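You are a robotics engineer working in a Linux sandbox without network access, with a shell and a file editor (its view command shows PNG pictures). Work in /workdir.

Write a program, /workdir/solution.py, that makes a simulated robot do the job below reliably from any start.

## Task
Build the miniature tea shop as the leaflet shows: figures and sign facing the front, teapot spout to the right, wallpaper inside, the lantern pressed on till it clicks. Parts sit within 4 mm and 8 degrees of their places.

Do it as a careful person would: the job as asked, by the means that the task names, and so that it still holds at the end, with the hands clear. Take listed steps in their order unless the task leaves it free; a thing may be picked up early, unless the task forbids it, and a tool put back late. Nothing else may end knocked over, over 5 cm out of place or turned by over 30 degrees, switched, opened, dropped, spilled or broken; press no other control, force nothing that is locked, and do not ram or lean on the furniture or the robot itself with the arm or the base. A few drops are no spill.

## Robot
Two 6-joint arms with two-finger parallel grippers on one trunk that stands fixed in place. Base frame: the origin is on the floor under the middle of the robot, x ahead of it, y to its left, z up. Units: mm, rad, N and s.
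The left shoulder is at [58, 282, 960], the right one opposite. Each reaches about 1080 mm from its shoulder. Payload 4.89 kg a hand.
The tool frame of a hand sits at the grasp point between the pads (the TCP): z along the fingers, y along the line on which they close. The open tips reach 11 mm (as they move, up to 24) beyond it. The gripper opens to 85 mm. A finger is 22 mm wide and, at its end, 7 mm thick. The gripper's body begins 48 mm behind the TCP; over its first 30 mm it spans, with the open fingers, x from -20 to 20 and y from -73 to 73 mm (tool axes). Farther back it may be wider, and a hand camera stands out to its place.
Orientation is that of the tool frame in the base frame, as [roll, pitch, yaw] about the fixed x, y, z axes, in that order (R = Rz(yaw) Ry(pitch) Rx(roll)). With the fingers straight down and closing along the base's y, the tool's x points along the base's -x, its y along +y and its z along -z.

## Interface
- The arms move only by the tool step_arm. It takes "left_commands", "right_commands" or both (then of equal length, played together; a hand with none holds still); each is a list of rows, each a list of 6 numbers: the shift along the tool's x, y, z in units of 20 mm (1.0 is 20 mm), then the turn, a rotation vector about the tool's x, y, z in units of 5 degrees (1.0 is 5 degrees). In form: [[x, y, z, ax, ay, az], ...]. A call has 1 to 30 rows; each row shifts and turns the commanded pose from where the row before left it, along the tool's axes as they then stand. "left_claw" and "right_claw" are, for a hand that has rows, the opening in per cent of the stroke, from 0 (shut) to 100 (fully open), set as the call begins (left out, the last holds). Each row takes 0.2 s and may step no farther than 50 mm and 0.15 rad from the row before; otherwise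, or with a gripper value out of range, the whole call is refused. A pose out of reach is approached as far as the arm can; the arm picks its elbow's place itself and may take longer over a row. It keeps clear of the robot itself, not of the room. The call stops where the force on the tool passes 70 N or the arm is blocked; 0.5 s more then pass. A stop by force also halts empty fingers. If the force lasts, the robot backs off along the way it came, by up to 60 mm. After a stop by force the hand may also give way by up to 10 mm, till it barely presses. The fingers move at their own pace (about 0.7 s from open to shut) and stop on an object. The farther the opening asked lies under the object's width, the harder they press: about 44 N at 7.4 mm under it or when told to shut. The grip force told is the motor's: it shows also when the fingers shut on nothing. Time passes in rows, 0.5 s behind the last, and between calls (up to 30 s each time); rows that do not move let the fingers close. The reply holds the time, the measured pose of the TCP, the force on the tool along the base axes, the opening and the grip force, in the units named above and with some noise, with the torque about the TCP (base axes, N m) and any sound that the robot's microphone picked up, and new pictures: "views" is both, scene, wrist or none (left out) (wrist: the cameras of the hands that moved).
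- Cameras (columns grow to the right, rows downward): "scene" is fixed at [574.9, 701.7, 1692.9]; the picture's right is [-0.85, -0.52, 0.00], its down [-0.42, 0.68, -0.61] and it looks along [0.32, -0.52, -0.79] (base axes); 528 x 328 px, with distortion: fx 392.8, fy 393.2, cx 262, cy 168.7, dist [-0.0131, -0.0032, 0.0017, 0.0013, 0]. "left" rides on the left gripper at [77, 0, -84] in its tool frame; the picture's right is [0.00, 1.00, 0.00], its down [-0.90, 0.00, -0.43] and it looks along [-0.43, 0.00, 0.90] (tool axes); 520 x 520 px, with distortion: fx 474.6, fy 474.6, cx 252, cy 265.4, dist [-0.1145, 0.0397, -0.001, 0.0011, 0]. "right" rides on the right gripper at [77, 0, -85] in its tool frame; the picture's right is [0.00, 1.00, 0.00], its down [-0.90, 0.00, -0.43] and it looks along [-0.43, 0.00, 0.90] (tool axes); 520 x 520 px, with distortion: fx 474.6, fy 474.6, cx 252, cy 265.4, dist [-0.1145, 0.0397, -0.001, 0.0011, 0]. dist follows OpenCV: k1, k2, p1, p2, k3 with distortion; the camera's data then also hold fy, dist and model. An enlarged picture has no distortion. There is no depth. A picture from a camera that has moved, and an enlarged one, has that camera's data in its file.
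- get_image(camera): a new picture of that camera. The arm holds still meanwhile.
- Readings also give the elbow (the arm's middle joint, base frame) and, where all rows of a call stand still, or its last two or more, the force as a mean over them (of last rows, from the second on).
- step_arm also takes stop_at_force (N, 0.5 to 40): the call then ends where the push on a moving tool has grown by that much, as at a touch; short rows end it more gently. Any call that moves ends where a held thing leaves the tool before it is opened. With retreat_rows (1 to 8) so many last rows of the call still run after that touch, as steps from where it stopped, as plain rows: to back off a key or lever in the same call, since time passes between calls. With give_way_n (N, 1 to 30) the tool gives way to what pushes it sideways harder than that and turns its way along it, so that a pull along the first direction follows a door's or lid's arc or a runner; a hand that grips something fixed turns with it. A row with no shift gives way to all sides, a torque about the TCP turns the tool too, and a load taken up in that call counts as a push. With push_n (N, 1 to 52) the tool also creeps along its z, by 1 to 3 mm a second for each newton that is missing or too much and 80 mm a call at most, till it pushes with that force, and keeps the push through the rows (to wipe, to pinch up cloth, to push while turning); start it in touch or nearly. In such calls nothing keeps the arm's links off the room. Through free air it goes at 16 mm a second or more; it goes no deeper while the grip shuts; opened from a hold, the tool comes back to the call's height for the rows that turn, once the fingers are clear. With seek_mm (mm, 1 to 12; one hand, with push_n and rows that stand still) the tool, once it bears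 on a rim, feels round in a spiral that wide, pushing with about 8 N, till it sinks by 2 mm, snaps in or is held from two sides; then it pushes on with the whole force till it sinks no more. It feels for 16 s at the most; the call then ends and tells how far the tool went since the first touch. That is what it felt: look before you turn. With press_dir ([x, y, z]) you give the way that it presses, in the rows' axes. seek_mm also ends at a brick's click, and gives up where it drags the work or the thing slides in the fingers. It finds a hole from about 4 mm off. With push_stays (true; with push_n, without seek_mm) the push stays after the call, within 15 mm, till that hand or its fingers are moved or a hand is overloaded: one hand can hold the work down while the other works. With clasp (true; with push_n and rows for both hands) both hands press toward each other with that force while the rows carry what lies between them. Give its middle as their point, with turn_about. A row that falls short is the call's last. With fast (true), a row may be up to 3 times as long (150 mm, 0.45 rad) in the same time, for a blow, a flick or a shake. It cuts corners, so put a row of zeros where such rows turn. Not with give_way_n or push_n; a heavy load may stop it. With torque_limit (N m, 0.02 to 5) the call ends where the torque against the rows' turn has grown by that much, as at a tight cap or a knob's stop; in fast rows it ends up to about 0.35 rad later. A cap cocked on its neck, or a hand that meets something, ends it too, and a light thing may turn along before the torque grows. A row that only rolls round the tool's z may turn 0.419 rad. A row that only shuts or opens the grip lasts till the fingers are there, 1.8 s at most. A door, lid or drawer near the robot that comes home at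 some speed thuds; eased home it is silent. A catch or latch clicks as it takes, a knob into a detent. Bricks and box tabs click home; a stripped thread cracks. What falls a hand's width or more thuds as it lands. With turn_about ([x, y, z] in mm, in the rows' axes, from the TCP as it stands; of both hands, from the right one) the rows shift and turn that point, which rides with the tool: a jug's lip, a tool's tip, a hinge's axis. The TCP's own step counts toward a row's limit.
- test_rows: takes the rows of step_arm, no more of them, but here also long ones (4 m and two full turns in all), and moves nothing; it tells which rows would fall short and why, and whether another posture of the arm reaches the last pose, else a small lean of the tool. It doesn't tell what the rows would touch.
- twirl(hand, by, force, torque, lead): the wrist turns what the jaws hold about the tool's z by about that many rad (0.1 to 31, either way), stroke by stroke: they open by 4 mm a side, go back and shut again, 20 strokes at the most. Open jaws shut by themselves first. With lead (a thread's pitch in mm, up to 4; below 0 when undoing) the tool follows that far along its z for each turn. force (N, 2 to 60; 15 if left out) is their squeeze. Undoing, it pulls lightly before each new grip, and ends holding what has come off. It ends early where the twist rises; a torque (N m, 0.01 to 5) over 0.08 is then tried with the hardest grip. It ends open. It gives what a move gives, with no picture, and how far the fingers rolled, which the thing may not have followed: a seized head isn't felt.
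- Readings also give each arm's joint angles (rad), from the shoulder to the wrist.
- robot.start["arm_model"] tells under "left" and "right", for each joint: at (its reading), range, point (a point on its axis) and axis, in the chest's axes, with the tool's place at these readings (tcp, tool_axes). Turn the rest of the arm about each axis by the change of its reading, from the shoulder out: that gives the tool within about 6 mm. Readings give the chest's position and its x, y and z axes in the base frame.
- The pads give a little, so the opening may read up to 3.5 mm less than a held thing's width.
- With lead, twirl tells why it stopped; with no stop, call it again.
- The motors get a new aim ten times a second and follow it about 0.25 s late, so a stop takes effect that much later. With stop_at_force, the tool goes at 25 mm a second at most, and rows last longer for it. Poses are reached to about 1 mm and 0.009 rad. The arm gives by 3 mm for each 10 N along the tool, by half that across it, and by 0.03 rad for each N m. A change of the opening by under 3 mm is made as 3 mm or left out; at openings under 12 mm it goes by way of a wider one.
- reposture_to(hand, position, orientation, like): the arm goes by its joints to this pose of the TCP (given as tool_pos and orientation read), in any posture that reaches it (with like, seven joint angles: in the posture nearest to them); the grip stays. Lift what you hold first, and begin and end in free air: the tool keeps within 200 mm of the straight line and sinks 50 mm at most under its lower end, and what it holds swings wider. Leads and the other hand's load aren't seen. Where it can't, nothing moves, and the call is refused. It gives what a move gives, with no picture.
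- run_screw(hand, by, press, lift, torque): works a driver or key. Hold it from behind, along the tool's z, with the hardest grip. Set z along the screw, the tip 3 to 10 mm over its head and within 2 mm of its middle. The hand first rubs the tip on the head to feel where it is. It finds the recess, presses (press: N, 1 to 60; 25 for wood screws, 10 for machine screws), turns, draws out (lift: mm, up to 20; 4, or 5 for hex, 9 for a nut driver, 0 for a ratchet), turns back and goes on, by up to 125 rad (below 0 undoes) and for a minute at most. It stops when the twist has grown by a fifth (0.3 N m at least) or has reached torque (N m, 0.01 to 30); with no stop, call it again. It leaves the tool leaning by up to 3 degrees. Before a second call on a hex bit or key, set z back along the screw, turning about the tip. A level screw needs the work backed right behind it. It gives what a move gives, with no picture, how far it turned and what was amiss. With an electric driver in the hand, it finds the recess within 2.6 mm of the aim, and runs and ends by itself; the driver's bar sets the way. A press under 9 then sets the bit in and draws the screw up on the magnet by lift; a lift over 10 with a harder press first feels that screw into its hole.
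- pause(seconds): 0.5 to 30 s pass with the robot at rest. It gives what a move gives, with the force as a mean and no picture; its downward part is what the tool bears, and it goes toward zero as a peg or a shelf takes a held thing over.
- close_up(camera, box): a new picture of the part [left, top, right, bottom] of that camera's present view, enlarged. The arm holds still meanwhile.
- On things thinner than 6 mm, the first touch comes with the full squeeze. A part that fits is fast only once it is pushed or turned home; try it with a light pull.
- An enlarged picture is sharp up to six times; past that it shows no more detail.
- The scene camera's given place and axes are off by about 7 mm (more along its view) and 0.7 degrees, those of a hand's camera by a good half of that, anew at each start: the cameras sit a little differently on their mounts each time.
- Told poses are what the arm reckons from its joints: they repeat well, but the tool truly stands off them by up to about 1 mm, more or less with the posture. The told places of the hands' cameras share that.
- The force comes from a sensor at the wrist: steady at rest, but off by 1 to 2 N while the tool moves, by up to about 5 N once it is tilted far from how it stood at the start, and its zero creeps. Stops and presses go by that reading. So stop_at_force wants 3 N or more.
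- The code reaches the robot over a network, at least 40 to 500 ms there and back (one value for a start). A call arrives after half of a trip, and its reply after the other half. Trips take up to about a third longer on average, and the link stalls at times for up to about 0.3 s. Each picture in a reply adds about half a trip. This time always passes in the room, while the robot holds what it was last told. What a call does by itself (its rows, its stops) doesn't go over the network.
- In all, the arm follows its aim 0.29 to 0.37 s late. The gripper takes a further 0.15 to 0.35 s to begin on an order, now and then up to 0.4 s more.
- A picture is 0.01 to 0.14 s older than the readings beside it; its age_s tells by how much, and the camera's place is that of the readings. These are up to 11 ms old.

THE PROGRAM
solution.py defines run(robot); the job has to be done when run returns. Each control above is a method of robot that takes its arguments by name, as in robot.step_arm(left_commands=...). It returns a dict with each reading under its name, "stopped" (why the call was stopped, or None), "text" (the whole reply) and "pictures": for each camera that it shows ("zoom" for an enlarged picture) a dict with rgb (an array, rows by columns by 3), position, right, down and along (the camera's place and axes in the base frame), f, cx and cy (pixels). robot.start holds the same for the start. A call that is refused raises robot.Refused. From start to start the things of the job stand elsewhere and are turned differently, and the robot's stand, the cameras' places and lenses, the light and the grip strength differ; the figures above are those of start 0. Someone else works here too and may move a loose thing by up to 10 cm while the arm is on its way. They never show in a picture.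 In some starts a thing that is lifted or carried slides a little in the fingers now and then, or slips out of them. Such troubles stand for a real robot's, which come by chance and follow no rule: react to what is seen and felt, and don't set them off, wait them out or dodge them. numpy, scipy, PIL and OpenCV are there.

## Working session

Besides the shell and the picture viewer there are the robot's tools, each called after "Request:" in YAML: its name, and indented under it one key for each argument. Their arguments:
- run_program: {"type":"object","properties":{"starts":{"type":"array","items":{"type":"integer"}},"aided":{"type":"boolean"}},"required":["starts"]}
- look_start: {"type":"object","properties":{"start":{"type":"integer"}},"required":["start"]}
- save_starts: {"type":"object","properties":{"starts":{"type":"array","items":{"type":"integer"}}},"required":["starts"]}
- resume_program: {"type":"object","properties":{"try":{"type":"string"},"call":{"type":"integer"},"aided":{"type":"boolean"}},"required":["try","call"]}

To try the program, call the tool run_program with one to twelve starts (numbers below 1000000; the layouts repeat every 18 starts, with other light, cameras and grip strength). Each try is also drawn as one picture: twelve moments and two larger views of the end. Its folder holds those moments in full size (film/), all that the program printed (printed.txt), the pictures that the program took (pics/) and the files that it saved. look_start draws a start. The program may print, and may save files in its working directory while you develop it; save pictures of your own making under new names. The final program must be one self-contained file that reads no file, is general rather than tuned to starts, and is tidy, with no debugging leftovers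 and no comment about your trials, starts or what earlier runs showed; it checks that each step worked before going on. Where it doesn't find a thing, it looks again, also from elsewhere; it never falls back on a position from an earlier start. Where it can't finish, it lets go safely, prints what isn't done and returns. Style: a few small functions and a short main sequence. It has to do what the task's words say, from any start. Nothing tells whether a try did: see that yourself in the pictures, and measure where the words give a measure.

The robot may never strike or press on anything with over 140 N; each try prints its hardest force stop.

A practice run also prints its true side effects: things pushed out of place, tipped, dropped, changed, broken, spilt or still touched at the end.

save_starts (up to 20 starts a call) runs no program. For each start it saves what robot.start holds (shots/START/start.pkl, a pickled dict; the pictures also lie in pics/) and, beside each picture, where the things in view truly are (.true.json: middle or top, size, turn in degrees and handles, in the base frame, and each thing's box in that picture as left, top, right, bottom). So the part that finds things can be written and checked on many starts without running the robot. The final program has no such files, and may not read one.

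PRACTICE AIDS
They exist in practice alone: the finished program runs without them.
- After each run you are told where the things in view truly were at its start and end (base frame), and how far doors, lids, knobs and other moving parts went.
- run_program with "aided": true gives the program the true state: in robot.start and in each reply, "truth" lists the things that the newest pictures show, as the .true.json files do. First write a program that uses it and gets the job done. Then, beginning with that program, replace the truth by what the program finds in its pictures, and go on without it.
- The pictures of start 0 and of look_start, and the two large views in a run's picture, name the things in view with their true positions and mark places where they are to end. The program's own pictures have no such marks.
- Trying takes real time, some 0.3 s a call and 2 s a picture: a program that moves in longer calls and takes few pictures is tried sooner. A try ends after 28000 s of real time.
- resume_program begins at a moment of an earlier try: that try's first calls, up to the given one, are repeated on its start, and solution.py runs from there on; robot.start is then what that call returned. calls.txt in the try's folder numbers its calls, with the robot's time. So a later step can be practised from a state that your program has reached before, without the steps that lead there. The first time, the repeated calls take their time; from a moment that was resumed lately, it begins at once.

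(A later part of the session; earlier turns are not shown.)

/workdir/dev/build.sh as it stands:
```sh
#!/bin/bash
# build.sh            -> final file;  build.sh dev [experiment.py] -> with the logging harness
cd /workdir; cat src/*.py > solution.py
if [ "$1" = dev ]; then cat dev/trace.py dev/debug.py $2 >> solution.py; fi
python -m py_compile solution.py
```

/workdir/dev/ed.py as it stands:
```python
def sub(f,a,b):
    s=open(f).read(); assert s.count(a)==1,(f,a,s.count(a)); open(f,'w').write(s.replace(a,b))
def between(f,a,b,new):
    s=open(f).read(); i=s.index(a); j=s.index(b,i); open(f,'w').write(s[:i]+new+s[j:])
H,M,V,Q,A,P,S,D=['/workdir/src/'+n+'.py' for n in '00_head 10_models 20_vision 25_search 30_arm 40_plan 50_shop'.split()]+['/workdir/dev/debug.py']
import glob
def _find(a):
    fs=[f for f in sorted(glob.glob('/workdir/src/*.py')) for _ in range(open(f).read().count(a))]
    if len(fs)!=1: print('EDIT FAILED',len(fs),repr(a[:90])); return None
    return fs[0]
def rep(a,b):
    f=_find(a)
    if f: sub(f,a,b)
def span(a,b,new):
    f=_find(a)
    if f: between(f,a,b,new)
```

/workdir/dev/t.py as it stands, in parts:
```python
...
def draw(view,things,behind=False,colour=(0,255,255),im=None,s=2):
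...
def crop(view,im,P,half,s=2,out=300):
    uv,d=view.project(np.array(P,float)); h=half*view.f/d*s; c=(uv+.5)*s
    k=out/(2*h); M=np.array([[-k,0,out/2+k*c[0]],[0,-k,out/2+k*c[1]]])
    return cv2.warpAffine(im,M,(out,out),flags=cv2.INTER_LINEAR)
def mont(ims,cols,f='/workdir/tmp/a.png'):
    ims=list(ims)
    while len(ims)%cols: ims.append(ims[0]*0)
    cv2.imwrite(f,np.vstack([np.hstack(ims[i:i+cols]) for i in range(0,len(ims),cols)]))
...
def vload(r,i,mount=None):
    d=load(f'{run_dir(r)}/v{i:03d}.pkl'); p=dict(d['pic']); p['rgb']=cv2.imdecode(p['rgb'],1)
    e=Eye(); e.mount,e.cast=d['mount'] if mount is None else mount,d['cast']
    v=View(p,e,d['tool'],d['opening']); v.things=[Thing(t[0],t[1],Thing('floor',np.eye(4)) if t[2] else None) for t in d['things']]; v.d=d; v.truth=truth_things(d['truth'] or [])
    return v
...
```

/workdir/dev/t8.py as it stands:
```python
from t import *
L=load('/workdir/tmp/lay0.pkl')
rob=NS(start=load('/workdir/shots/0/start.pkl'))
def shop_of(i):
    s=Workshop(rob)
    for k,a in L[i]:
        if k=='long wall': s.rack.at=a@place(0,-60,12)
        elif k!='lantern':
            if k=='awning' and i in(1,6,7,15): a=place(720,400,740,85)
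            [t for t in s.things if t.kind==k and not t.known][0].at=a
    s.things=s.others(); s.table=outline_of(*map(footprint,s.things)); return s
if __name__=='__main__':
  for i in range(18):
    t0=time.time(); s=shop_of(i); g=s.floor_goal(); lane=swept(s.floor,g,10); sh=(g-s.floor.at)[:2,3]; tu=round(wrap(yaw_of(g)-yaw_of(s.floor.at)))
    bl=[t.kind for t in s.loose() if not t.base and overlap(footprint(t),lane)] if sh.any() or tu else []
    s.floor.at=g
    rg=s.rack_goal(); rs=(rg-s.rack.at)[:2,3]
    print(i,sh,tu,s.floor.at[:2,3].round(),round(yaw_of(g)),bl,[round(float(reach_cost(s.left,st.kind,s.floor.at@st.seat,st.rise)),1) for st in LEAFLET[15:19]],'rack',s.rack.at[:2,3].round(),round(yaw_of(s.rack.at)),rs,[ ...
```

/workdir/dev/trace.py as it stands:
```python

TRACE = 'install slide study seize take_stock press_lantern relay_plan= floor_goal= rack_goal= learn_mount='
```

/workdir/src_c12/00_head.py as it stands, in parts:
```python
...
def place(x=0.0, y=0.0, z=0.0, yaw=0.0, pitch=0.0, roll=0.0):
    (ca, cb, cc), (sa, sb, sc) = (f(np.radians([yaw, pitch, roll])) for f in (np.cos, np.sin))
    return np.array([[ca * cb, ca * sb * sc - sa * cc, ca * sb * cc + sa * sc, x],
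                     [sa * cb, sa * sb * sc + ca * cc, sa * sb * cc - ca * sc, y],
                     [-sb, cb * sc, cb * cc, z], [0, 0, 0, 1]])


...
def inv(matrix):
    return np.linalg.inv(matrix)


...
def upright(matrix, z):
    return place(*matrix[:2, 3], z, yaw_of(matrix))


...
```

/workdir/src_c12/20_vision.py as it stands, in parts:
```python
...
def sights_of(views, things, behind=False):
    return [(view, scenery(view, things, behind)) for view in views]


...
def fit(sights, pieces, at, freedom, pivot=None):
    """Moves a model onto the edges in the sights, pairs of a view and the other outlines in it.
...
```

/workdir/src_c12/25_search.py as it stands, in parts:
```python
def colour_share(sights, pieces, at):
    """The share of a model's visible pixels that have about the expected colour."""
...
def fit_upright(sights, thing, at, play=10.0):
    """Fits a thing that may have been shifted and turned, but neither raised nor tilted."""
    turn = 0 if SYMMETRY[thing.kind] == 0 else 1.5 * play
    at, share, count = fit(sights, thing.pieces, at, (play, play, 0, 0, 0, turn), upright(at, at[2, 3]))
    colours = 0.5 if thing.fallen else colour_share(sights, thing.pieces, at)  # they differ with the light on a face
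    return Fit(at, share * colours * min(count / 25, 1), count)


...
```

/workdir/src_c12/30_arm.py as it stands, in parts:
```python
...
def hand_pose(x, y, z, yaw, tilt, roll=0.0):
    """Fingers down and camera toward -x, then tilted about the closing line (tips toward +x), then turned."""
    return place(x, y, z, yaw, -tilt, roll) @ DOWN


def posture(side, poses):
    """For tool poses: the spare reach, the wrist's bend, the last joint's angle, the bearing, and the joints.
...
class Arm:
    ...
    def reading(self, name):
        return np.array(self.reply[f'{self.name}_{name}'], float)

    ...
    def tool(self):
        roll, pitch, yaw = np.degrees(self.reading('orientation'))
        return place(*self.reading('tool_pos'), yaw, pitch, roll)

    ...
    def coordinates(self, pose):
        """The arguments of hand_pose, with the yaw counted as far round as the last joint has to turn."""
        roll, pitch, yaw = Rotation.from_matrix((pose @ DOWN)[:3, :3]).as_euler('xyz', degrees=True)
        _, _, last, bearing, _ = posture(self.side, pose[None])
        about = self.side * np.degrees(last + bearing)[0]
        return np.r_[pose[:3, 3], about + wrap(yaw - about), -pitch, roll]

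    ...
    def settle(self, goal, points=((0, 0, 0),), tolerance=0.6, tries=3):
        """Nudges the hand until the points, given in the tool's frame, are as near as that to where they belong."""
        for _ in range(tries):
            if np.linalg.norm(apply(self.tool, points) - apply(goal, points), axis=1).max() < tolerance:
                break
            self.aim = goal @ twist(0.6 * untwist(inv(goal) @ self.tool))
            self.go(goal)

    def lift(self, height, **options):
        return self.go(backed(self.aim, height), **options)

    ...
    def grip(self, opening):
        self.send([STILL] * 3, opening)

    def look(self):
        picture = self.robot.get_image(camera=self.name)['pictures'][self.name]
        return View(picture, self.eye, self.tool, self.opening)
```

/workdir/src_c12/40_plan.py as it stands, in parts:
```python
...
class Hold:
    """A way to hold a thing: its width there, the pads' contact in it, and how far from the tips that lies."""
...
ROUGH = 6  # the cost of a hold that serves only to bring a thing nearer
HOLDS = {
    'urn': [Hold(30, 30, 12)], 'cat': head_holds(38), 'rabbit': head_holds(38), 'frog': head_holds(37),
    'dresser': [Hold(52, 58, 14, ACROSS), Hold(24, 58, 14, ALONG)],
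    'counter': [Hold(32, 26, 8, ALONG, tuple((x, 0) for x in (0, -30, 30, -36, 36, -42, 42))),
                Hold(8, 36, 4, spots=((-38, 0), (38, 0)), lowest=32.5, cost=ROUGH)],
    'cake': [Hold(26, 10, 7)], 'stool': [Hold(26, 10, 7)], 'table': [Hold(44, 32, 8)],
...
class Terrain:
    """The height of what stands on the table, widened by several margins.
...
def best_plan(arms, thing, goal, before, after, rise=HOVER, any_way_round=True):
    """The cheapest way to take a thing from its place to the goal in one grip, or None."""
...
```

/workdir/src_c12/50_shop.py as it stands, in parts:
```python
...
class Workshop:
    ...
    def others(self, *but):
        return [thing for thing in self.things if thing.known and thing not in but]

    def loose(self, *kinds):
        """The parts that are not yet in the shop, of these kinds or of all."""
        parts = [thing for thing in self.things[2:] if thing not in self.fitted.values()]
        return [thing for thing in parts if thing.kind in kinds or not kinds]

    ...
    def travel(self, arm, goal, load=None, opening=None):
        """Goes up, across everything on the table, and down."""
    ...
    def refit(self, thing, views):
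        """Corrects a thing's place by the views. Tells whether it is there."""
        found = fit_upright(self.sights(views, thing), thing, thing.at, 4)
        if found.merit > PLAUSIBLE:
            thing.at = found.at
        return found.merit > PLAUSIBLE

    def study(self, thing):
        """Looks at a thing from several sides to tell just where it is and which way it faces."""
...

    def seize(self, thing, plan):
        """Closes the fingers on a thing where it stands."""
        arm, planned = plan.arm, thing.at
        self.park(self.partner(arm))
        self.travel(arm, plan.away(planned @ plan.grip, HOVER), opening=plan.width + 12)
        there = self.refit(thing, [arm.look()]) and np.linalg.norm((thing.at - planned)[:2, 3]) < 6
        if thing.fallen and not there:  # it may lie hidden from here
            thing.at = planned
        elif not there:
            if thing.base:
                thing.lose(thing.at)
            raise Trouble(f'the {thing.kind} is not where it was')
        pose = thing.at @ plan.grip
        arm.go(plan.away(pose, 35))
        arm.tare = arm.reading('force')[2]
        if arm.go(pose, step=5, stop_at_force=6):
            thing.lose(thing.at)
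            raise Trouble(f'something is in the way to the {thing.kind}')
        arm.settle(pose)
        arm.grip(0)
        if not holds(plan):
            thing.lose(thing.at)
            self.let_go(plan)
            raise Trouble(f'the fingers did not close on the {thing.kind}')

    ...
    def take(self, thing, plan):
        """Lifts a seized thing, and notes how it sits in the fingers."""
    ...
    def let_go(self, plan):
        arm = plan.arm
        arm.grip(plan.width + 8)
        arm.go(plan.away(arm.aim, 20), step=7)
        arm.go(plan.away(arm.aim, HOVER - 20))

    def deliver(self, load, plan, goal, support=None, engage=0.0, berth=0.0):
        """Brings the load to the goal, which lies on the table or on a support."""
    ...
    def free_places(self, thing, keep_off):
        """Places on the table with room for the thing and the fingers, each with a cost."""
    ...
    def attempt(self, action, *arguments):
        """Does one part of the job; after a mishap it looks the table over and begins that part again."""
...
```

```bash
cd /workdir; grep -B5 "did not close on the floor\|did not close on the cake\|did not close on the table\|did not close on the bush\|floor did not come along" runs/02[1-9]*/log.txt runs/03*/log.txt | grep -v " pic \|^--" | sed 's/runs.//;s/.log.txt//;s/_start/_/' | tr -s ' ' | cut -c1-165 | head -90
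```

```text
026_103-[65|219] MOVED floor(788.0,82.8,762.0,-85.2) [68. -5.8 -0.5 6.2 0. ]
026_103-[69|230] way floor m0.30 [ 18.1 10.4 -173.5] 3
026_103:[69|230] !! TROUBLE the floor did not come along
027_113-[556|1552] seize bush(988.6,-504.8,740.0,0.0) Plan(0.1 right w34 yaw140 tilt-12 x-1 ->(667.2,-20.4,793.0,130.4))
027_113-[558|1571] MOVED bush(988.6,-504.8,740.0,0.0) [-5.6 -7.2 -6. -0. 96. ]
027_113-[558|1571] refit bush(985.3,-504.4,740.0,0.0) m0.23 d[-3.3 0.4 0. ]
027_113-[563|1581] ~ right {'right_claw': 0.0} pos [984.8, -503.7, 769.3] F [1.9, 1.7, 3.0] T [-0.07, 0.08, -0.03] open 42.4 
027_113:[566|1587] !! TROUBLE the fingers did not close on the bush
028_128-[49|170] slide floor(820.6,46.7,762.0,-30.0) floor(820.6,46.7,762.0,-30.0) (790.6,91.7,762.0,-2.0)
028_128-[49|170] seize floor(820.6,46.7,762.0,-30.0) Plan(0.0 left w8 yaw0 tilt0 x-0 ->(790.6,91.7,762.0,-2.0))
028_128-[53|218] refit floor(819.6,45.6,762.0,-30.3) m0.71 d[-0.3 -1.5 -0.3]
028_128-[59|228] ~ left {'left_claw': 0.0} pos [823.6, 50.9, 788.8] F [0.3, 0.1, 0.0] T [0.01, 0.06, -0.01] open 0.0 
028_128:[62|233] !! TROUBLE the fingers did not close on the floor
028_131-[97|336] relay_plan table(753.5,121.1,740.0,0.0) = Plan(0.0 left w44 yaw0 tilt0 x-0 ->(766.4,242.4,740.0,0.0))
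028_131-[97|336] seize table(753.5,121.1,740.0,0.0) Plan(0.0 left w44 yaw0 tilt0 x-0 ->(766.4,242.4,740.0,0.0))
028_131-[100|351] refit table(753.5,121.2,740.0,0.0) m0.65 d[-0.1 0.1 0. ]
028_131-[106|362] ~ left {'left_claw': 0.0} pos [753.6, 121.3, 785.8] F [0.4, 0.4, -0.1] T [-0.09, 0.07, -0.03] open 0.0 
028_131:[109|368] !! TROUBLE the fingers did not close on the table
028_134-[68|258] placed lamp post true-meant [-0.1 -0.2 -0.5 0. 0. ]
028_134-[68|258] seize floor(883.1,46.1,762.0,-88.0) Plan(0.1 left w8 yaw180 tilt-12 x-2 ->(743.1,76.1,762.0,-88.0))
028_134-[71|273] refit floor(882.9,46.6,762.0,-88.1) m0.69 d[-0.5 -0.2 -0.1]
028_134-[77|285] ~ left {'left_claw': 0.0} pos [889.2, 48.3, 790.7] F [0.9, -0.7, -0.8] T [0.07, 0.11, -0.02] open 0.0 
028_134:[80|291] !! TROUBLE the fingers did not close on the floor
029_147-[69|226] placed stool true-meant [-0.1 0.3 -0.5 -0. 0. ]
029_147-[69|226] seize floor(897.6,148.7,762.0,-91.0) Plan(0.0 left w8 yaw0 tilt0 x-0 ->(827.6,133.7,762.0,-91.0))
029_147-[72|240] refit floor(897.8,148.5,762.0,-91.1) m0.82 d[ 0.2 0.2 -0.1]
029_147-[78|249] ~ left {'left_claw': 0.0} pos [903.9, 147.6, 788.9] F [-0.6, -0.2, 0.2] T [0.03, -0.08, 0.0] open 0.0 
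029_147:[81|254] !! TROUBLE the fingers did not close on the floor
031_175-[329|1069] install cake
031_175-[329|1069] seize cake(843.5,-432.6,740.0,0.0) Plan(0.0 right w26 yaw0 tilt0 x-0 ->(796.5,46.9,793.0,-85.2))
031_175-[332|1084] refit cake(842.6,-432.7,740.0,0.0) m0.63 d[-0.9 -0.1 0. ]
031_175-[336|1092] ~ right {'right_claw': 0.0} pos [842.8, -432.6, 767.4] F [-1.3, -1.1, -0.6] T [0.15, -0.19, 0.01] open 0.0 
031_175:[339|1097] !! TROUBLE the fingers did not close on the cake
031_177-[909|2535] MOVED bush(830.8,20.4,793.0,-75.2) [-13.8 21.6 0. 0. 0. ]
031_177-[909|2535] MOVED long wall(959.0,107.4,748.0,-75.2) [-10. 14.6 0. -2.8 0. ]
031_177-[913|2546] way floor m0.23 [-20.6 -5.9 -2.8] 3
031_177:[913|2546] !! TROUBLE the floor did not come along
031_184-[96|280] placed table true-meant [ 0.2 0.8 0. -0. 0. ]
031_184-[96|280] seize floor(891.0,59.0,762.0,-87.0) Plan(0.2 left w8 yaw180 tilt-12 x-2 ->(721.0,119.0,762.0,-87.0))
031_184-[99|294] refit floor(889.6,58.4,762.0,-87.0) m0.84 d[ 0.5 -1.4 -0. ]
031_184-[105|302] ~ left {'left_claw': 0.0} pos [895.7, 60.8, 789.8] F [-0.8, -0.2, 0.0] T [0.03, -0.09, 0.0] open 0.0 
031_184:[108|307] !! TROUBLE the fingers did not close on the floor
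031_191-[612|1665] MOVED lamp post(765.0,71.4,762.0,-89.6) [13. -6.4 -0.5 -0. 0. ]
031_191-[612|1665] MOVED bush(764.5,131.4,793.0,70.4) [10.5 -6.4 0. -0. 0. ]
031_191-[616|1677] way floor m0.51 [3.6 6.2 3. ] 3
031_191:[616|1677] !! TROUBLE the floor did not come along
031_191-[841|2280] MOVED bush(793.8,43.3,793.0,86.7) [-13.8 20.7 0. -0. 0. ]
031_191-[841|2280] MOVED long wall(918.9,135.2,748.0,-73.3) [-8.9 13.8 0. -2.7 1. ]
031_191-[845|2291] way floor m0.27 [-20.3 -6.8 -2.5] 3
031_191:[845|2291] !! TROUBLE the floor did not come along
035_197-[65|236] placed bush true-meant [ 0.1 -0.1 0. 0. 0. ]
035_197-[65|236] seize floor(826.9,21.1,762.0,-12.1) Plan(0.0 left w8 yaw0 tilt0 x-0 ->(756.9,66.1,762.0,1.9))
035_197-[68|251] refit floor(827.4,20.8,762.0,-12.4) m0.59 d[ 0.5 -0.2 -0.3]
035_197-[74|262] ~ left {'left_claw': 0.0} pos [829.0, 26.5, 788.2] F [0.0, 0.5, 0.2] T [-0.08, -0.01, 0.0] open 0.0 
035_197:[77|267] !! TROUBLE the fingers did not close on the floor
036_204-[239|617] install cake
036_204-[239|617] seize cake(720.0,-439.1,740.0,0.0) Plan(0.0 right w26 yaw0 tilt0 x-0 ->(760.4,51.7,793.0,-169.4))
036_204-[242|629] refit cake(720.3,-439.6,740.0,0.0) m0.52 d[ 0.3 -0.4 0. ]
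036_204-[247|637] ~ right {'right_claw': 0.0} pos [720.0, -439.7, 766.9] F [1.5, -0.2, -1.5] T [0.0, 0.22, 0.0] open 0.0 
036_204:[250|641] !! TROUBLE the fingers did not close on the cake
036_212-[301|828] install table
036_212-[301|828] seize table(1009.8,-310.2,740.0,0.0) Plan(0.4 right w44 yaw155 tilt-20 x-1 ->(854.5,7.7,762.0,-19.8))
036_212-[303|832] refit table(1010.5,-310.4,740.0,0.0) m0.90 d[ 0.7 -0.2 0. ]
036_212-[307|841] ~ right {'right_claw': 0.0} pos [1009.6, -310.3, 786.3] F [0.9, -0.6, -0.1] T [0.09, 0.12, 0.02] open 0.0 
036_212:[310|846] !! TROUBLE the fingers did not close on the table
036_215-[217|596] install cake
036_215-[217|596] seize cake(1031.4,-250.5,740.0,0.0) Plan(0.7 right w26 yaw-160 tilt-20 x-2 ->(796.0,72.9,793.0,-68.7))
036_215-[221|612] refit cake(1032.3,-251.2,740.0,0.0) m0.33 d[ 0.9 -0.7 0. ]
036_215-[226|620] ~ right {'right_claw': 0.0} pos [1030.6, -252.2, 768.7] F [-0.7, 0.5, 0.5] T [-0.06, -0.08, -0.01] open 0.0 
036_215:[229|625] !! TROUBLE the fingers did not close on the cake
```

```bash
cd /workdir; python - <<'E'
import glob,re,collections,numpy as np
m=collections.defaultdict(list)
for f in glob.glob('runs/02[89]*/log.txt')+glob.glob('runs/03*/log.txt'):
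    L=[l for l in open(f) if 'MOVED' not in l]
    for i,l in enumerate(L[:-1]):
        if re.search(r'pic v\d+ \w+ seize',l) and not any('rescue' in x for x in L[i-4:i]):
            r=re.search(r'refit ([a-z ]+)\(.* m([0-9.]+)',L[i+1])
            if r: m[r[1]].append(float(r[2]))
for k,v in m.items():
    v=np.sort(v); print(k,len(v),'med',np.median(v).round(2),'low',v[v>0.05][:10].tolist(),'zero',(v<=0.05).sum())
E
grep -n "^PLAUSIBLE\|^TRACED" src/*; sed -n 1,153p src/25_search.py | grep -n "def fit_upright" -A32
```

```text
lamp post 58 med 0.44 low [0.36, 0.37, 0.38, 0.38, 0.39, 0.39, 0.4, 0.4, 0.41, 0.41] zero 0
floor 61 med 0.72 low [0.59, 0.6, 0.6, 0.6, 0.62, 0.62, 0.64, 0.66, 0.66, 0.67] zero 1
urn 76 med 0.56 low [0.4, 0.43, 0.43, 0.44, 0.44, 0.45, 0.45, 0.46, 0.47, 0.47] zero 2
cat 62 med 0.71 low [0.53, 0.56, 0.6, 0.61, 0.62, 0.62, 0.62, 0.62, 0.63, 0.63] zero 1
dresser 74 med 0.84 low [0.38, 0.38, 0.39, 0.43, 0.43, 0.43, 0.44, 0.44, 0.46, 0.47] zero 0
counter 85 med 0.63 low [0.31, 0.32, 0.35, 0.38, 0.44, 0.44, 0.47, 0.47, 0.47, 0.48] zero 0
cake 61 med 0.48 low [0.19, 0.29, 0.33, 0.33, 0.34, 0.35, 0.35, 0.36, 0.36, 0.38] zero 1
teapot 56 med 0.62 low [0.41, 0.42, 0.43, 0.43, 0.43, 0.45, 0.46, 0.47, 0.48, 0.5] zero 0
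stool 125 med 0.6 low [0.44, 0.49, 0.49, 0.5, 0.5, 0.51, 0.51, 0.51, 0.51, 0.51] zero 2
table 64 med 0.8 low [0.57, 0.62, 0.62, 0.65, 0.66, 0.69, 0.7, 0.7, 0.7, 0.71] zero 0
frog 55 med 0.63 low [0.52, 0.56, 0.56, 0.56, 0.57, 0.57, 0.57, 0.58, 0.58, 0.58] zero 0
rabbit 54 med 0.73 low [0.66, 0.67, 0.68, 0.68, 0.68, 0.69, 0.69, 0.7, 0.7, 0.7] zero 0
plant pot 59 med 0.73 low [0.57, 0.58, 0.59, 0.6, 0.66, 0.67, 0.68, 0.68, 0.69, 0.69] zero 0
bush 67 med 0.85 low [0.57, 0.7, 0.77, 0.79, 0.79, 0.8, 0.81, 0.81, 0.81, 0.81] zero 2
lantern 54 med 0.64 low [0.57, 0.57, 0.58, 0.58, 0.58, 0.6, 0.61, 0.61, 0.61, 0.62] zero 0
sign 115 med 0.26 low [0.08, 0.15, 0.16, 0.17, 0.17, 0.18, 0.19, 0.2, 0.2, 0.2] zero 0
long wall 56 med 0.9 low [0.62, 0.71, 0.75, 0.75, 0.78, 0.8, 0.8, 0.84, 0.85, 0.85] zero 0
short wall 112 med 0.64 low [0.23, 0.41, 0.43, 0.49, 0.5, 0.51, 0.51, 0.52, 0.52, 0.53] zero 0
awning 69 med 0.76 low [0.18, 0.63, 0.65, 0.65, 0.65, 0.66, 0.66, 0.66, 0.67, 0.67] zero 1
lamp 1 med 0.58 low [0.58] zero 0
22:def fit_upright(sights, thing, at, play=10.0):
23-    """Fits a thing that may have been shifted and turned, but neither raised nor tilted."""
24-    turn = 0 if SYMMETRY[thing.kind] == 0 else 1.5 * play
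25-    at, share, count = fit(sights, thing.pieces, at, (play, play, 0, 0, 0, turn), upright(at, at[2, 3]))
26-    colours = 0.5 if thing.fallen else colour_share(sights, thing.pieces, at)  # they differ with the light on a face
27-    return Fit(at, share * colours * min(count / 25, 1), count)
28-
29-
30-def table_map(sights, colours, height):
31-    """The table from above at this height: positive where the colours show, negative where the table does."""
32-    grid = np.array([[CELL, 0, AREA[0][0]], [0, CELL, AREA[1][0]], [0, 0, TABLE + height], [0, 0, 1]])
33-    size = tuple(int((high - low) / CELL) for low, high in AREA)
34-    total = 0
35-    for view, others in sights:
36-        tones = view.raw_tones - view.eye.cast
37-        width = np.clip(0.6 * np.linalg.norm(TONES[colours[0]] - TONES['table']), 0.1, 0.3)
38-        likeness = [np.exp(-((tones - TONES[name]) ** 2).sum(2) / width ** 2) for name in ('table', *colours)]
39-        clear = cv2.erode((view.shown & (paint(others)[0] < 0)).astype(np.float32), np.ones((15, 15)))
40-        lens = np.array([[view.f, 0, SIDE / 2], [0, view.f, SIDE / 2], [0, 0, 1]])
41-        total += cv2.warpPerspective(np.dstack([(np.max(likeness[1:], 0) - likeness[0]) * clear, clear]),
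42-                                     lens @ inv(view.camera)[:3] @ grid, size,
43-                                     flags=cv2.INTER_LINEAR | cv2.WARP_INVERSE_MAP)
44-    return total[..., 0] / np.maximum(total[..., 1], 1)
45-
46-
47-def candidates(sights, kind, count):
48-    """The likeliest places of a kind of thing, by the colour and the outline of its top."""
49-    colours, height, *half = TOPS[kind]
50-    evidence = table_map(sights, colours, height)
51-    rim = 6 + half[0] / 15
52-    span = int((np.hypot(half[0], half[-1]) + rim) / CELL) + 2
53-    x, y = np.meshgrid(*[np.arange(-span, span + 1) * CELL] * 2)
54-    yaws, scores = np.arange(0, 180, 250 / half[0]) if len(half) == 2 else [0], []
```

```bash
cd /workdir; grep -n "PLAUSIBLE" src/* | head -3; grep -n "def colour_share" -A24 src/20_vision.py src/25_search.py | cut -d- -f3-; sed -n 9,60p dev/t.py | cut -c1-170 | grep -n "^def"; grep -B1 "refit sign.* m0\.\(0\|1\)" runs/02[89]*/log.txt runs/03*/log.txt | grep "seize" | sed 's/runs.//;s/.log.txt//' | tr -s ' '
```

```text
src/20_vision.py:5:CONVINCING, TRACED, PLAUSIBLE = 0.25, 0.21, 0.14  # the least merit to find a thing, a fallen one, to confirm it
src/50_shop.py:171:            self.floor.local = found.at if found.merit > PLAUSIBLE else None
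src/50_shop.py:240:        for distance, scope, top, least in ((360, 160, 70, PLAUSIBLE), (viewing_distance(thing.kind), 60, 170, TRACED)):
src/25_search.py:1:def colour_share(sights, pieces, at):
    """The share of a model's visible pixels that have about the expected colour."""
    agreement = [np.zeros(1)]
    for view, others in sights:
        own = outlines(view, pieces, at)
        labels, tones = paint(own + others)
        mine = (labels >= 0) & (labels < len(own)) & view.shown
        expected = tones[labels[mine]]
        play = 0.12 + 0.4 * np.linalg.norm(expected - TONES['table'], axis=1)
        agreement.append(np.exp(-((view.raw_tones[mine] - view.eye.cast - expected) ** 2).sum(1) / play ** 2))
    return np.concatenate(agreement).mean()


@dataclass
class Fit:
    """Where a model fits, how well (0 to 1), and on how many edge points."""
    at: np.ndarray
    merit: float
    count: int


def fit_upright(sights, thing, at, play=10.0):
    """Fits a thing that may have been shifted and turned, but neither raised nor tilted."""
    turn = 0 if SYMMETRY[thing.kind] == 0 else 1.5 * play
    at, share, count = fit(sights, thing.pieces, at, (play, play, 0, 0, 0, turn), upright(at, at[2, 3]))
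1:def toolof(r,h):
3:def oldview(f,eye=None):
6:def truth_things(truth):
14:def draw(view,things,behind=False,colour=(0,255,255),im=None,s=2):
23:def crop(view,im,P,half,s=2,out=300):
27:def mont(ims,cols,f='/workdir/tmp/a.png'):
31:def run_dir(r): return sorted(glob.glob(f'/workdir/runs/{r}*'))[0]
32:def vload(r,i,mount=None):
37:def label(im,s):
031_start163-[756|1976] pic v189 left seize
031_start180-[1064|3040] pic v282 left seize
035_start199-[749|1926] pic v187 left seize
035_start199-[797|2110] pic v206 left seize
035_start203-[767|1891] pic v184 left seize
036_start208-[908|2306] pic v238 left seize
036_start215-[750|1965] pic v187 left seize
```

```bash
cd /workdir/dev; cat > q.py <<'E'
from t import *
ims=[]
for run,i in [('031_start163',189),('031_start180',282),('035_start199',187),('035_start199',206),('035_start203',184),('036_start208',238),('036_start215',187)]:
    v=vload(run,i); th=[t for t in v.things if t.kind=='sign'][0]; si=sights_of([v],[t for t in v.things if t is not th])
    at,sh,c=fit(si,th.pieces,th.at,(4,4,0,0,0,6),upright(th.at,th.at[2,3])); print(run,round(sh,2),c,round(colour_share(si,th.pieces,at),2),(inv(th.at)@at)[:2,3].round(1))
    ims.append(crop(v,draw(v,[]),th.middle,80,out=380))
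mont(ims,4)
E
python q.py
```

```text
031_start163 0.47 106 0.37 [-1.5 -0.7]
031_start180 0.29 64 0.58 [0.1 0.1]
035_start199 0.21 83 0.37 [0.8 1.9]
035_start199 0.4 87 0.44 [-0.4 -0.1]
035_start203 0.27 60 0.55 [-0.5 -0.2]
036_start208 0.25 55 0.62 [-0.  0.]
036_start215 0.3 67 0.62 [-0.   0.5]
```

View /workdir/tmp/a.png

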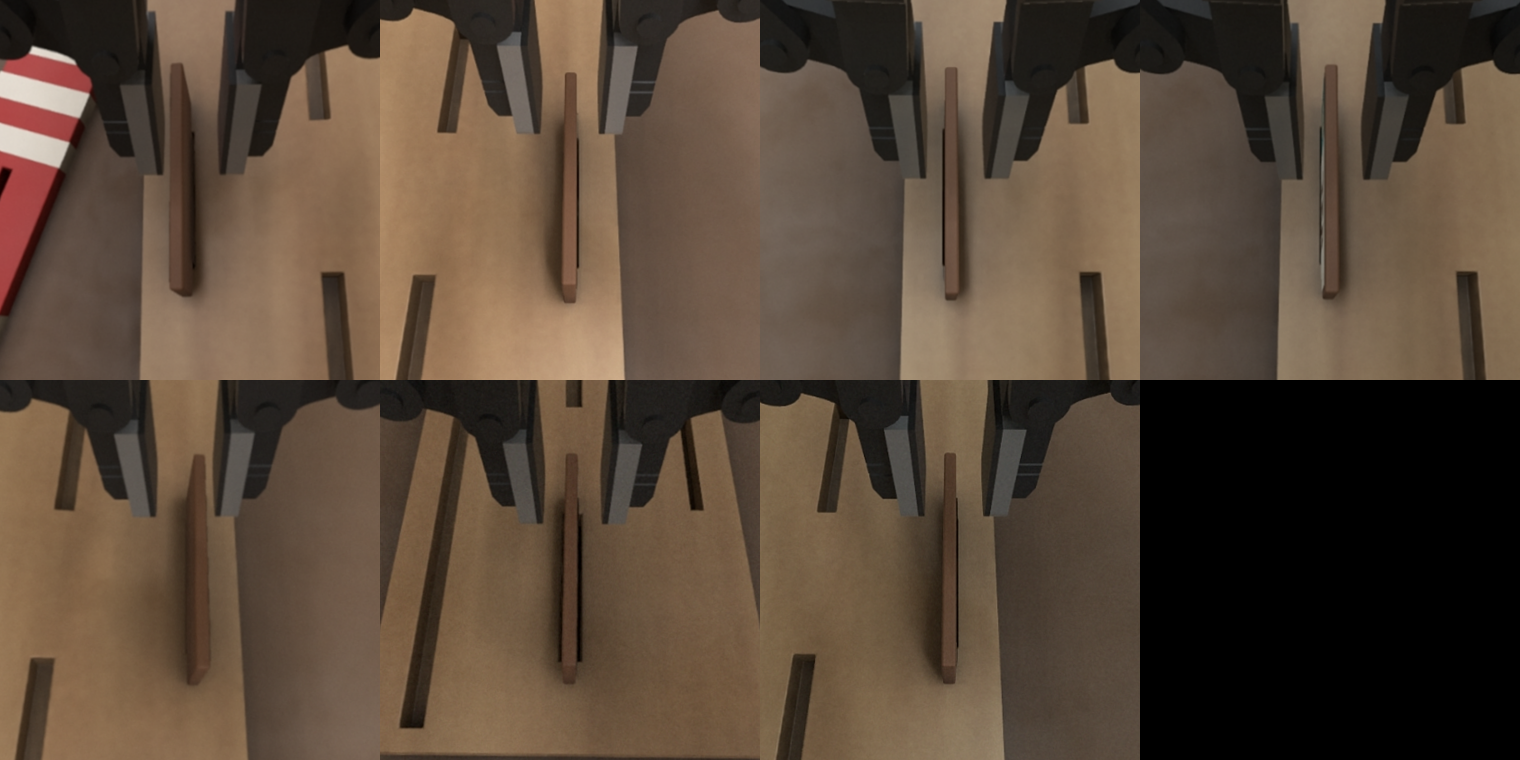

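```bash
cd /workdir/dev; cat > q.py <<'E'
from t import *
import re
rows=[]
for f in glob.glob('/workdir/runs/03[156]*/log.txt'):
    L=[l for l in open(f) if 'MOVED' not in l]; run=f.split('/')[-2]
    for i,l in enumerate(L[:-1]):
        r=re.search(r'pic v(\d+) \w+ seize',l)
        if r and 'refit sign' in L[i+1]:
            v=vload(run,int(r[1])); th=[t for t in v.things if t.kind=='rack'][0]; si=sights_of([v],[t for t in v.things if t is not th])
            a=fit_upright(si,th,th.at,4); 
            rows.append([a.merit,np.linalg.norm((a.at-th.at)[:2,3])]+[fit_upright(si,th,th.at@place(*d),4).merit for d in((30,0),(-30,0),(0,30),(20,20))])
rows=np.array(rows); print(len(rows)); print(np.percentile(rows,[0,10,50,90,100],axis=0))
E
python q.py
```

```text
76
[[0.35 0.03 0.28 0.21 0.   0.  ]
 [0.5  0.19 0.35 0.27 0.01 0.  ]
 [0.74 0.44 0.55 0.48 0.05 0.01]
 [0.81 0.9  0.61 0.55 0.07 0.06]
 [0.85 2.08 0.66 0.58 0.11 0.12]]
```

```bash
cd /workdir/dev; cat > /tmp/e.py <<'E'
from ed import *
rep("""    def seize(self, thing, plan):""", """    def still_there(self, thing, view):
        \"\"\"Corrects a thing's place by a view from above. The sign shows only edge-on; its base may vouch for it.\"\"\"
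        planned = thing.at
        shows = self.refit(thing, [view]) or thing.kind == 'sign' and thing.base and self.refit(thing.base, [view])
        return shows and np.linalg.norm((thing.at - planned)[:2, 3]) < 6

    def seize(self, thing, plan):""")
rep("""self.refit(thing, [arm.look()]) and np.linalg.norm((thing.at - planned)[:2, 3]) < 6""", "self.still_there(thing, arm.look())")
rep("""        arm.settle(pose)
        arm.grip(0)
""", """        arm.settle(pose)
        if thing.kind == 'counter' and plan.width == BY_A_PEG.width:  # it is so short that the tips feel for its foot
            arm.lift(-8, step=1, stop_at_force=4)
        arm.grip(0)
""")
rep(""" -42, 42))),
                Hold(8, 36, 4, spots=((-38, 0), (38, 0)), lowest=32.5, cost=ROUGH)],""", """ -42, 42))), BY_A_PEG],""")
rep("""HOLDS = {
    'urn'""", """BY_A_PEG = Hold(8, 36, 6, spots=((-38, 0), (38, 0)), lowest=32.5, cost=ROUGH)
HOLDS = {
    'urn'""")
E
PYTHONPATH=. python /tmp/e.py; cat > e11.py <<'E'
def experiment(robot):
    shop = Workshop(robot); shop.attempt(shop.survey)
    th = shop.loose('counter')[0]; home = th.at
    def there_and_back():
        shop.study(th); T, A = Terrain(shop.others()), Terrain(shop.others(th)); start = th.at
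        for _, goal in sorted(shop.free_places(th, ()), key=lambda e: e[0] + e[1][0, 3] / 100)[:300]:
            plan = best_plan(shop.arms[:1], th, goal, T, A)
            if plan: break
        shop.seize(th, plan); arm = plan.arm
        print('w', plan.width, 'dz', round((arm.tool - th.at @ plan.grip)[2, 3], 1), 'z', arm.tool[2, 3], 'open', arm.opening, arm.reading('force'))
        load = shop.take(th, plan)
        for p in (hand_pose(675, -197, 900, *arm.coordinates(arm.aim)[3:5]) @ place(), hand_pose(800, 0, 900, *arm.coordinates(arm.aim)[3:5])):
            shop.travel(arm, p, load)
        arm.look()
        shop.deliver(load, plan, start); shop.let_go(plan)
    for _ in range(3): there_and_back()
E
cd ..; bash dev/build.sh dev dev/e11.py; awk 'length>120' src/* | wc -l
```

```text
0
```

Request:
run_program:
  starts: [234,72]
  aided: true

```text
start 234: the program ran to its end; ended at 250 s after 71 calls; force stops 0; side effects: shop counter is still touched; picture: runs/040_start234/film.png
truly, at the start (base frame, mm): miniature shop floor middle [908.0, 104.0, 755.0], turned -88.0 degrees; miniature dresser middle [1075.0, -378.0, 776.0], turned -174.0 degrees; miniature counter middle [1048.0, -241.0, 760.0], turned 111.0 degrees; miniature tea urn middle [807.0, -168.0, 767.0], turned 126.0 degrees; miniature teapot middle [817.0, -86.0, 753.0], turned -88.0 degrees; miniature cake middle [880.0, -304.0, 749.0], turned 0.0 degrees; miniature table middle [961.0, -322.0, 758.0], turned 159.0 degrees; miniature stool middle [697.0, 80.0, 753.0], turned 8.0 degrees; miniature stool middle [749.0, -43.0, 753.0], turned 151.0 degrees; miniature plant pot middle [760.0, -108.0, 760.0], turned -93.0 degrees; miniature bush middle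 [970.0, -137.0, 762.0], turned -139.0 degrees; miniature lamp post middle [780.0, -332.0, 777.0], turned -126.0 degrees; small cat figure middle [692.0, -22.0, 769.0], turned -93.0 degrees; small frog figure middle [722.0, -167.0, 768.0], turned 19.0 degrees; small rabbit figure middle [676.0, -278.0, 775.0], turned -70.0 degrees; long miniature wall middle [1005.0, 434.0, 813.0], turned -103.0 degrees
truly, at the end (base frame, mm): miniature shop floor middle [908.0, 104.0, 755.0], turned -88.0 degrees; miniature dresser middle [1075.0, -378.0, 776.0], turned -174.0 degrees; miniature counter middle [807.0, -60.0, 863.0], turned 114.0 degrees; miniature tea urn middle [807.0, -168.0, 767.0], turned 126.0 degrees; miniature teapot middle [817.0, -86.0, 753.0], turned -88.0 degrees; miniature cake middle [880.0, -304.0, 749.0], turned 0.0 degrees; miniature table middle [961.0, -322.0, 758.0], turned 159.0 degrees; miniature stool middle [697.0, 80.0, 753.0], turned 8.0 degrees; miniature stool middle [749.0, -43.0, 753.0], turned 151.0 degrees; miniature plant pot middle [760.0, -108.0, 760.0], turned -93.0 degrees; miniature bush middle [970.0, -137.0, 762.0], turned -139.0 degrees; miniature lamp post middle [780.0, -332.0, 777.0], turned -126.0 degrees; small frog figure middle [722.0, -167.0, 768.0], turned 19.0 degrees; small rabbit figure middle [676.0, -278.0, 775.0], turned -70.0 degrees; long miniature wall middle [1005.0, 434.0, 813.0], turned -103.0 degrees; short miniature wall middle [963.0, 516.0, 818.0], turned -103.0 degrees
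w 8 dz -3.0 z 796.3 open 8.0 [-0.6  0.7  3.4]
ile "solution.py", line 2332, in _travel2
    if not (load and INJECT.get(load.thing.kind) and load.thing not in _S.setdefault('dropped', [])): return _travel(shop, arm, goal, load, opening)
                                                                                                             ~~~~~~~^^^^^^^^^^^^^^^^^^^^^^^^^^^^^^^^
  File "solution.py", line 1397, in travel
    raise Blocked(f'the {arm.name} hand did not get through')
<run_path>.Blocked: the right hand did not get through

start 72: the program ran to its end; ended at 247 s after 71 calls; force stops 0; side effects: shop counter is still touched; picture: runs/040_start72/film.png
truly, at the start (base frame, mm): miniature shop floor middle [908.0, 104.0, 755.0], turned -88.0 degrees; miniature dresser middle [1075.0, -378.0, 776.0], turned -174.0 degrees; miniature counter middle [1048.0, -241.0, 760.0], turned 111.0 degrees; miniature tea urn middle [807.0, -168.0, 767.0], turned 126.0 degrees; miniature teapot middle [817.0, -86.0, 753.0], turned -88.0 degrees; miniature cake middle [880.0, -304.0, 749.0], turned 0.0 degrees; miniature table middle [961.0, -322.0, 758.0], turned 159.0 degrees; miniature stool middle [697.0, 80.0, 753.0], turned 8.0 degrees; miniature stool middle [749.0, -43.0, 753.0], turned 151.0 degrees; miniature plant pot middle [760.0, -108.0, 760.0], turned -93.0 degrees; miniature bush middle [970.0, -137.0, 762.0], turned -139.0 degrees; miniature lamp post middle [780.0, -332.0, 777.0], turned -126.0 degrees; small cat figure middle [692.0, -22.0, 769.0], turned -93.0 degrees; small frog figure middle [722.0, -167.0, 768.0], turned 19.0 degrees; small rabbit figure middle [676.0, -278.0, 775.0], turned -70.0 degrees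; long miniature wall middle [1005.0, 434.0, 813.0], turned -103.0 degrees
truly, at the end (base frame, mm): miniature shop floor middle [908.0, 104.0, 755.0], turned -88.0 degrees; miniature dresser middle [1075.0, -378.0, 776.0], turned -174.0 degrees; miniature counter middle [800.0, -68.0, 864.0], turned 113.0 degrees; miniature tea urn middle [807.0, -168.0, 767.0], turned 126.0 degrees; miniature teapot middle [817.0, -86.0, 753.0], turned -88.0 degrees; miniature cake middle [880.0, -304.0, 749.0], turned 0.0 degrees; miniature table middle [961.0, -322.0, 758.0], turned 159.0 degrees; miniature stool middle [697.0, 80.0, 753.0], turned 8.0 degrees; miniature stool middle [749.0, -43.0, 753.0], turned 151.0 degrees; miniature plant pot middle [760.0, -108.0, 760.0], turned -93.0 degrees; miniature bush middle [970.0, -137.0, 762.0], turned -139.0 degrees; small cat figure middle [692.0, -22.0, 769.0], turned -93.0 degrees; small frog figure middle [722.0, -167.0, 768.0], turned 19.0 degrees; small rabbit figure middle [676.0, -278.0, 775.0], turned -70.0 degrees; long miniature wall middle [1005.0, 434.0, 813.0], turned -103.0 degrees; short miniature wall middle [963.0, 516.0, 818.0], turned -103.0 degrees
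w 8 dz -2.1 z 797.2 open 8.0 [ 0.4 -1.1 -0.8]
ile "solution.py", line 2332, in _travel2
    if not (load and INJECT.get(load.thing.kind) and load.thing not in _S.setdefault('dropped', [])): return _travel(shop, arm, goal, load, opening)
                                                                                                             ~~~~~~~^^^^^^^^^^^^^^^^^^^^^^^^^^^^^^^^
  File "solution.py", line 1397, in travel
    raise Blocked(f'the {arm.name} hand did not get through')
<run_path>.Blocked: the right hand did not get through
```

```bash
cd /workdir/dev; python - <<'E'
from t import *
import t8
v=vload('040_start234',len(glob.glob('/workdir/runs/040_start234/v*.pkl'))-1); a=Workshop(t8.rob).right
T=load(sorted(glob.glob('/workdir/runs/040_start234/v*.pkl'))[-1])['tool']; c=a.coordinates(T)
for xy in((1030,-207),(675,-197),(800,0)): print(xy,posture(-1,hand_pose(*xy,900,*c[3:5])[None])[2])
E
cd ..; bash dev/build.sh dev
```

```text
(1030, -207) [2.84]
(675, -197) [2.89]
(800, 0) [3.12]
```

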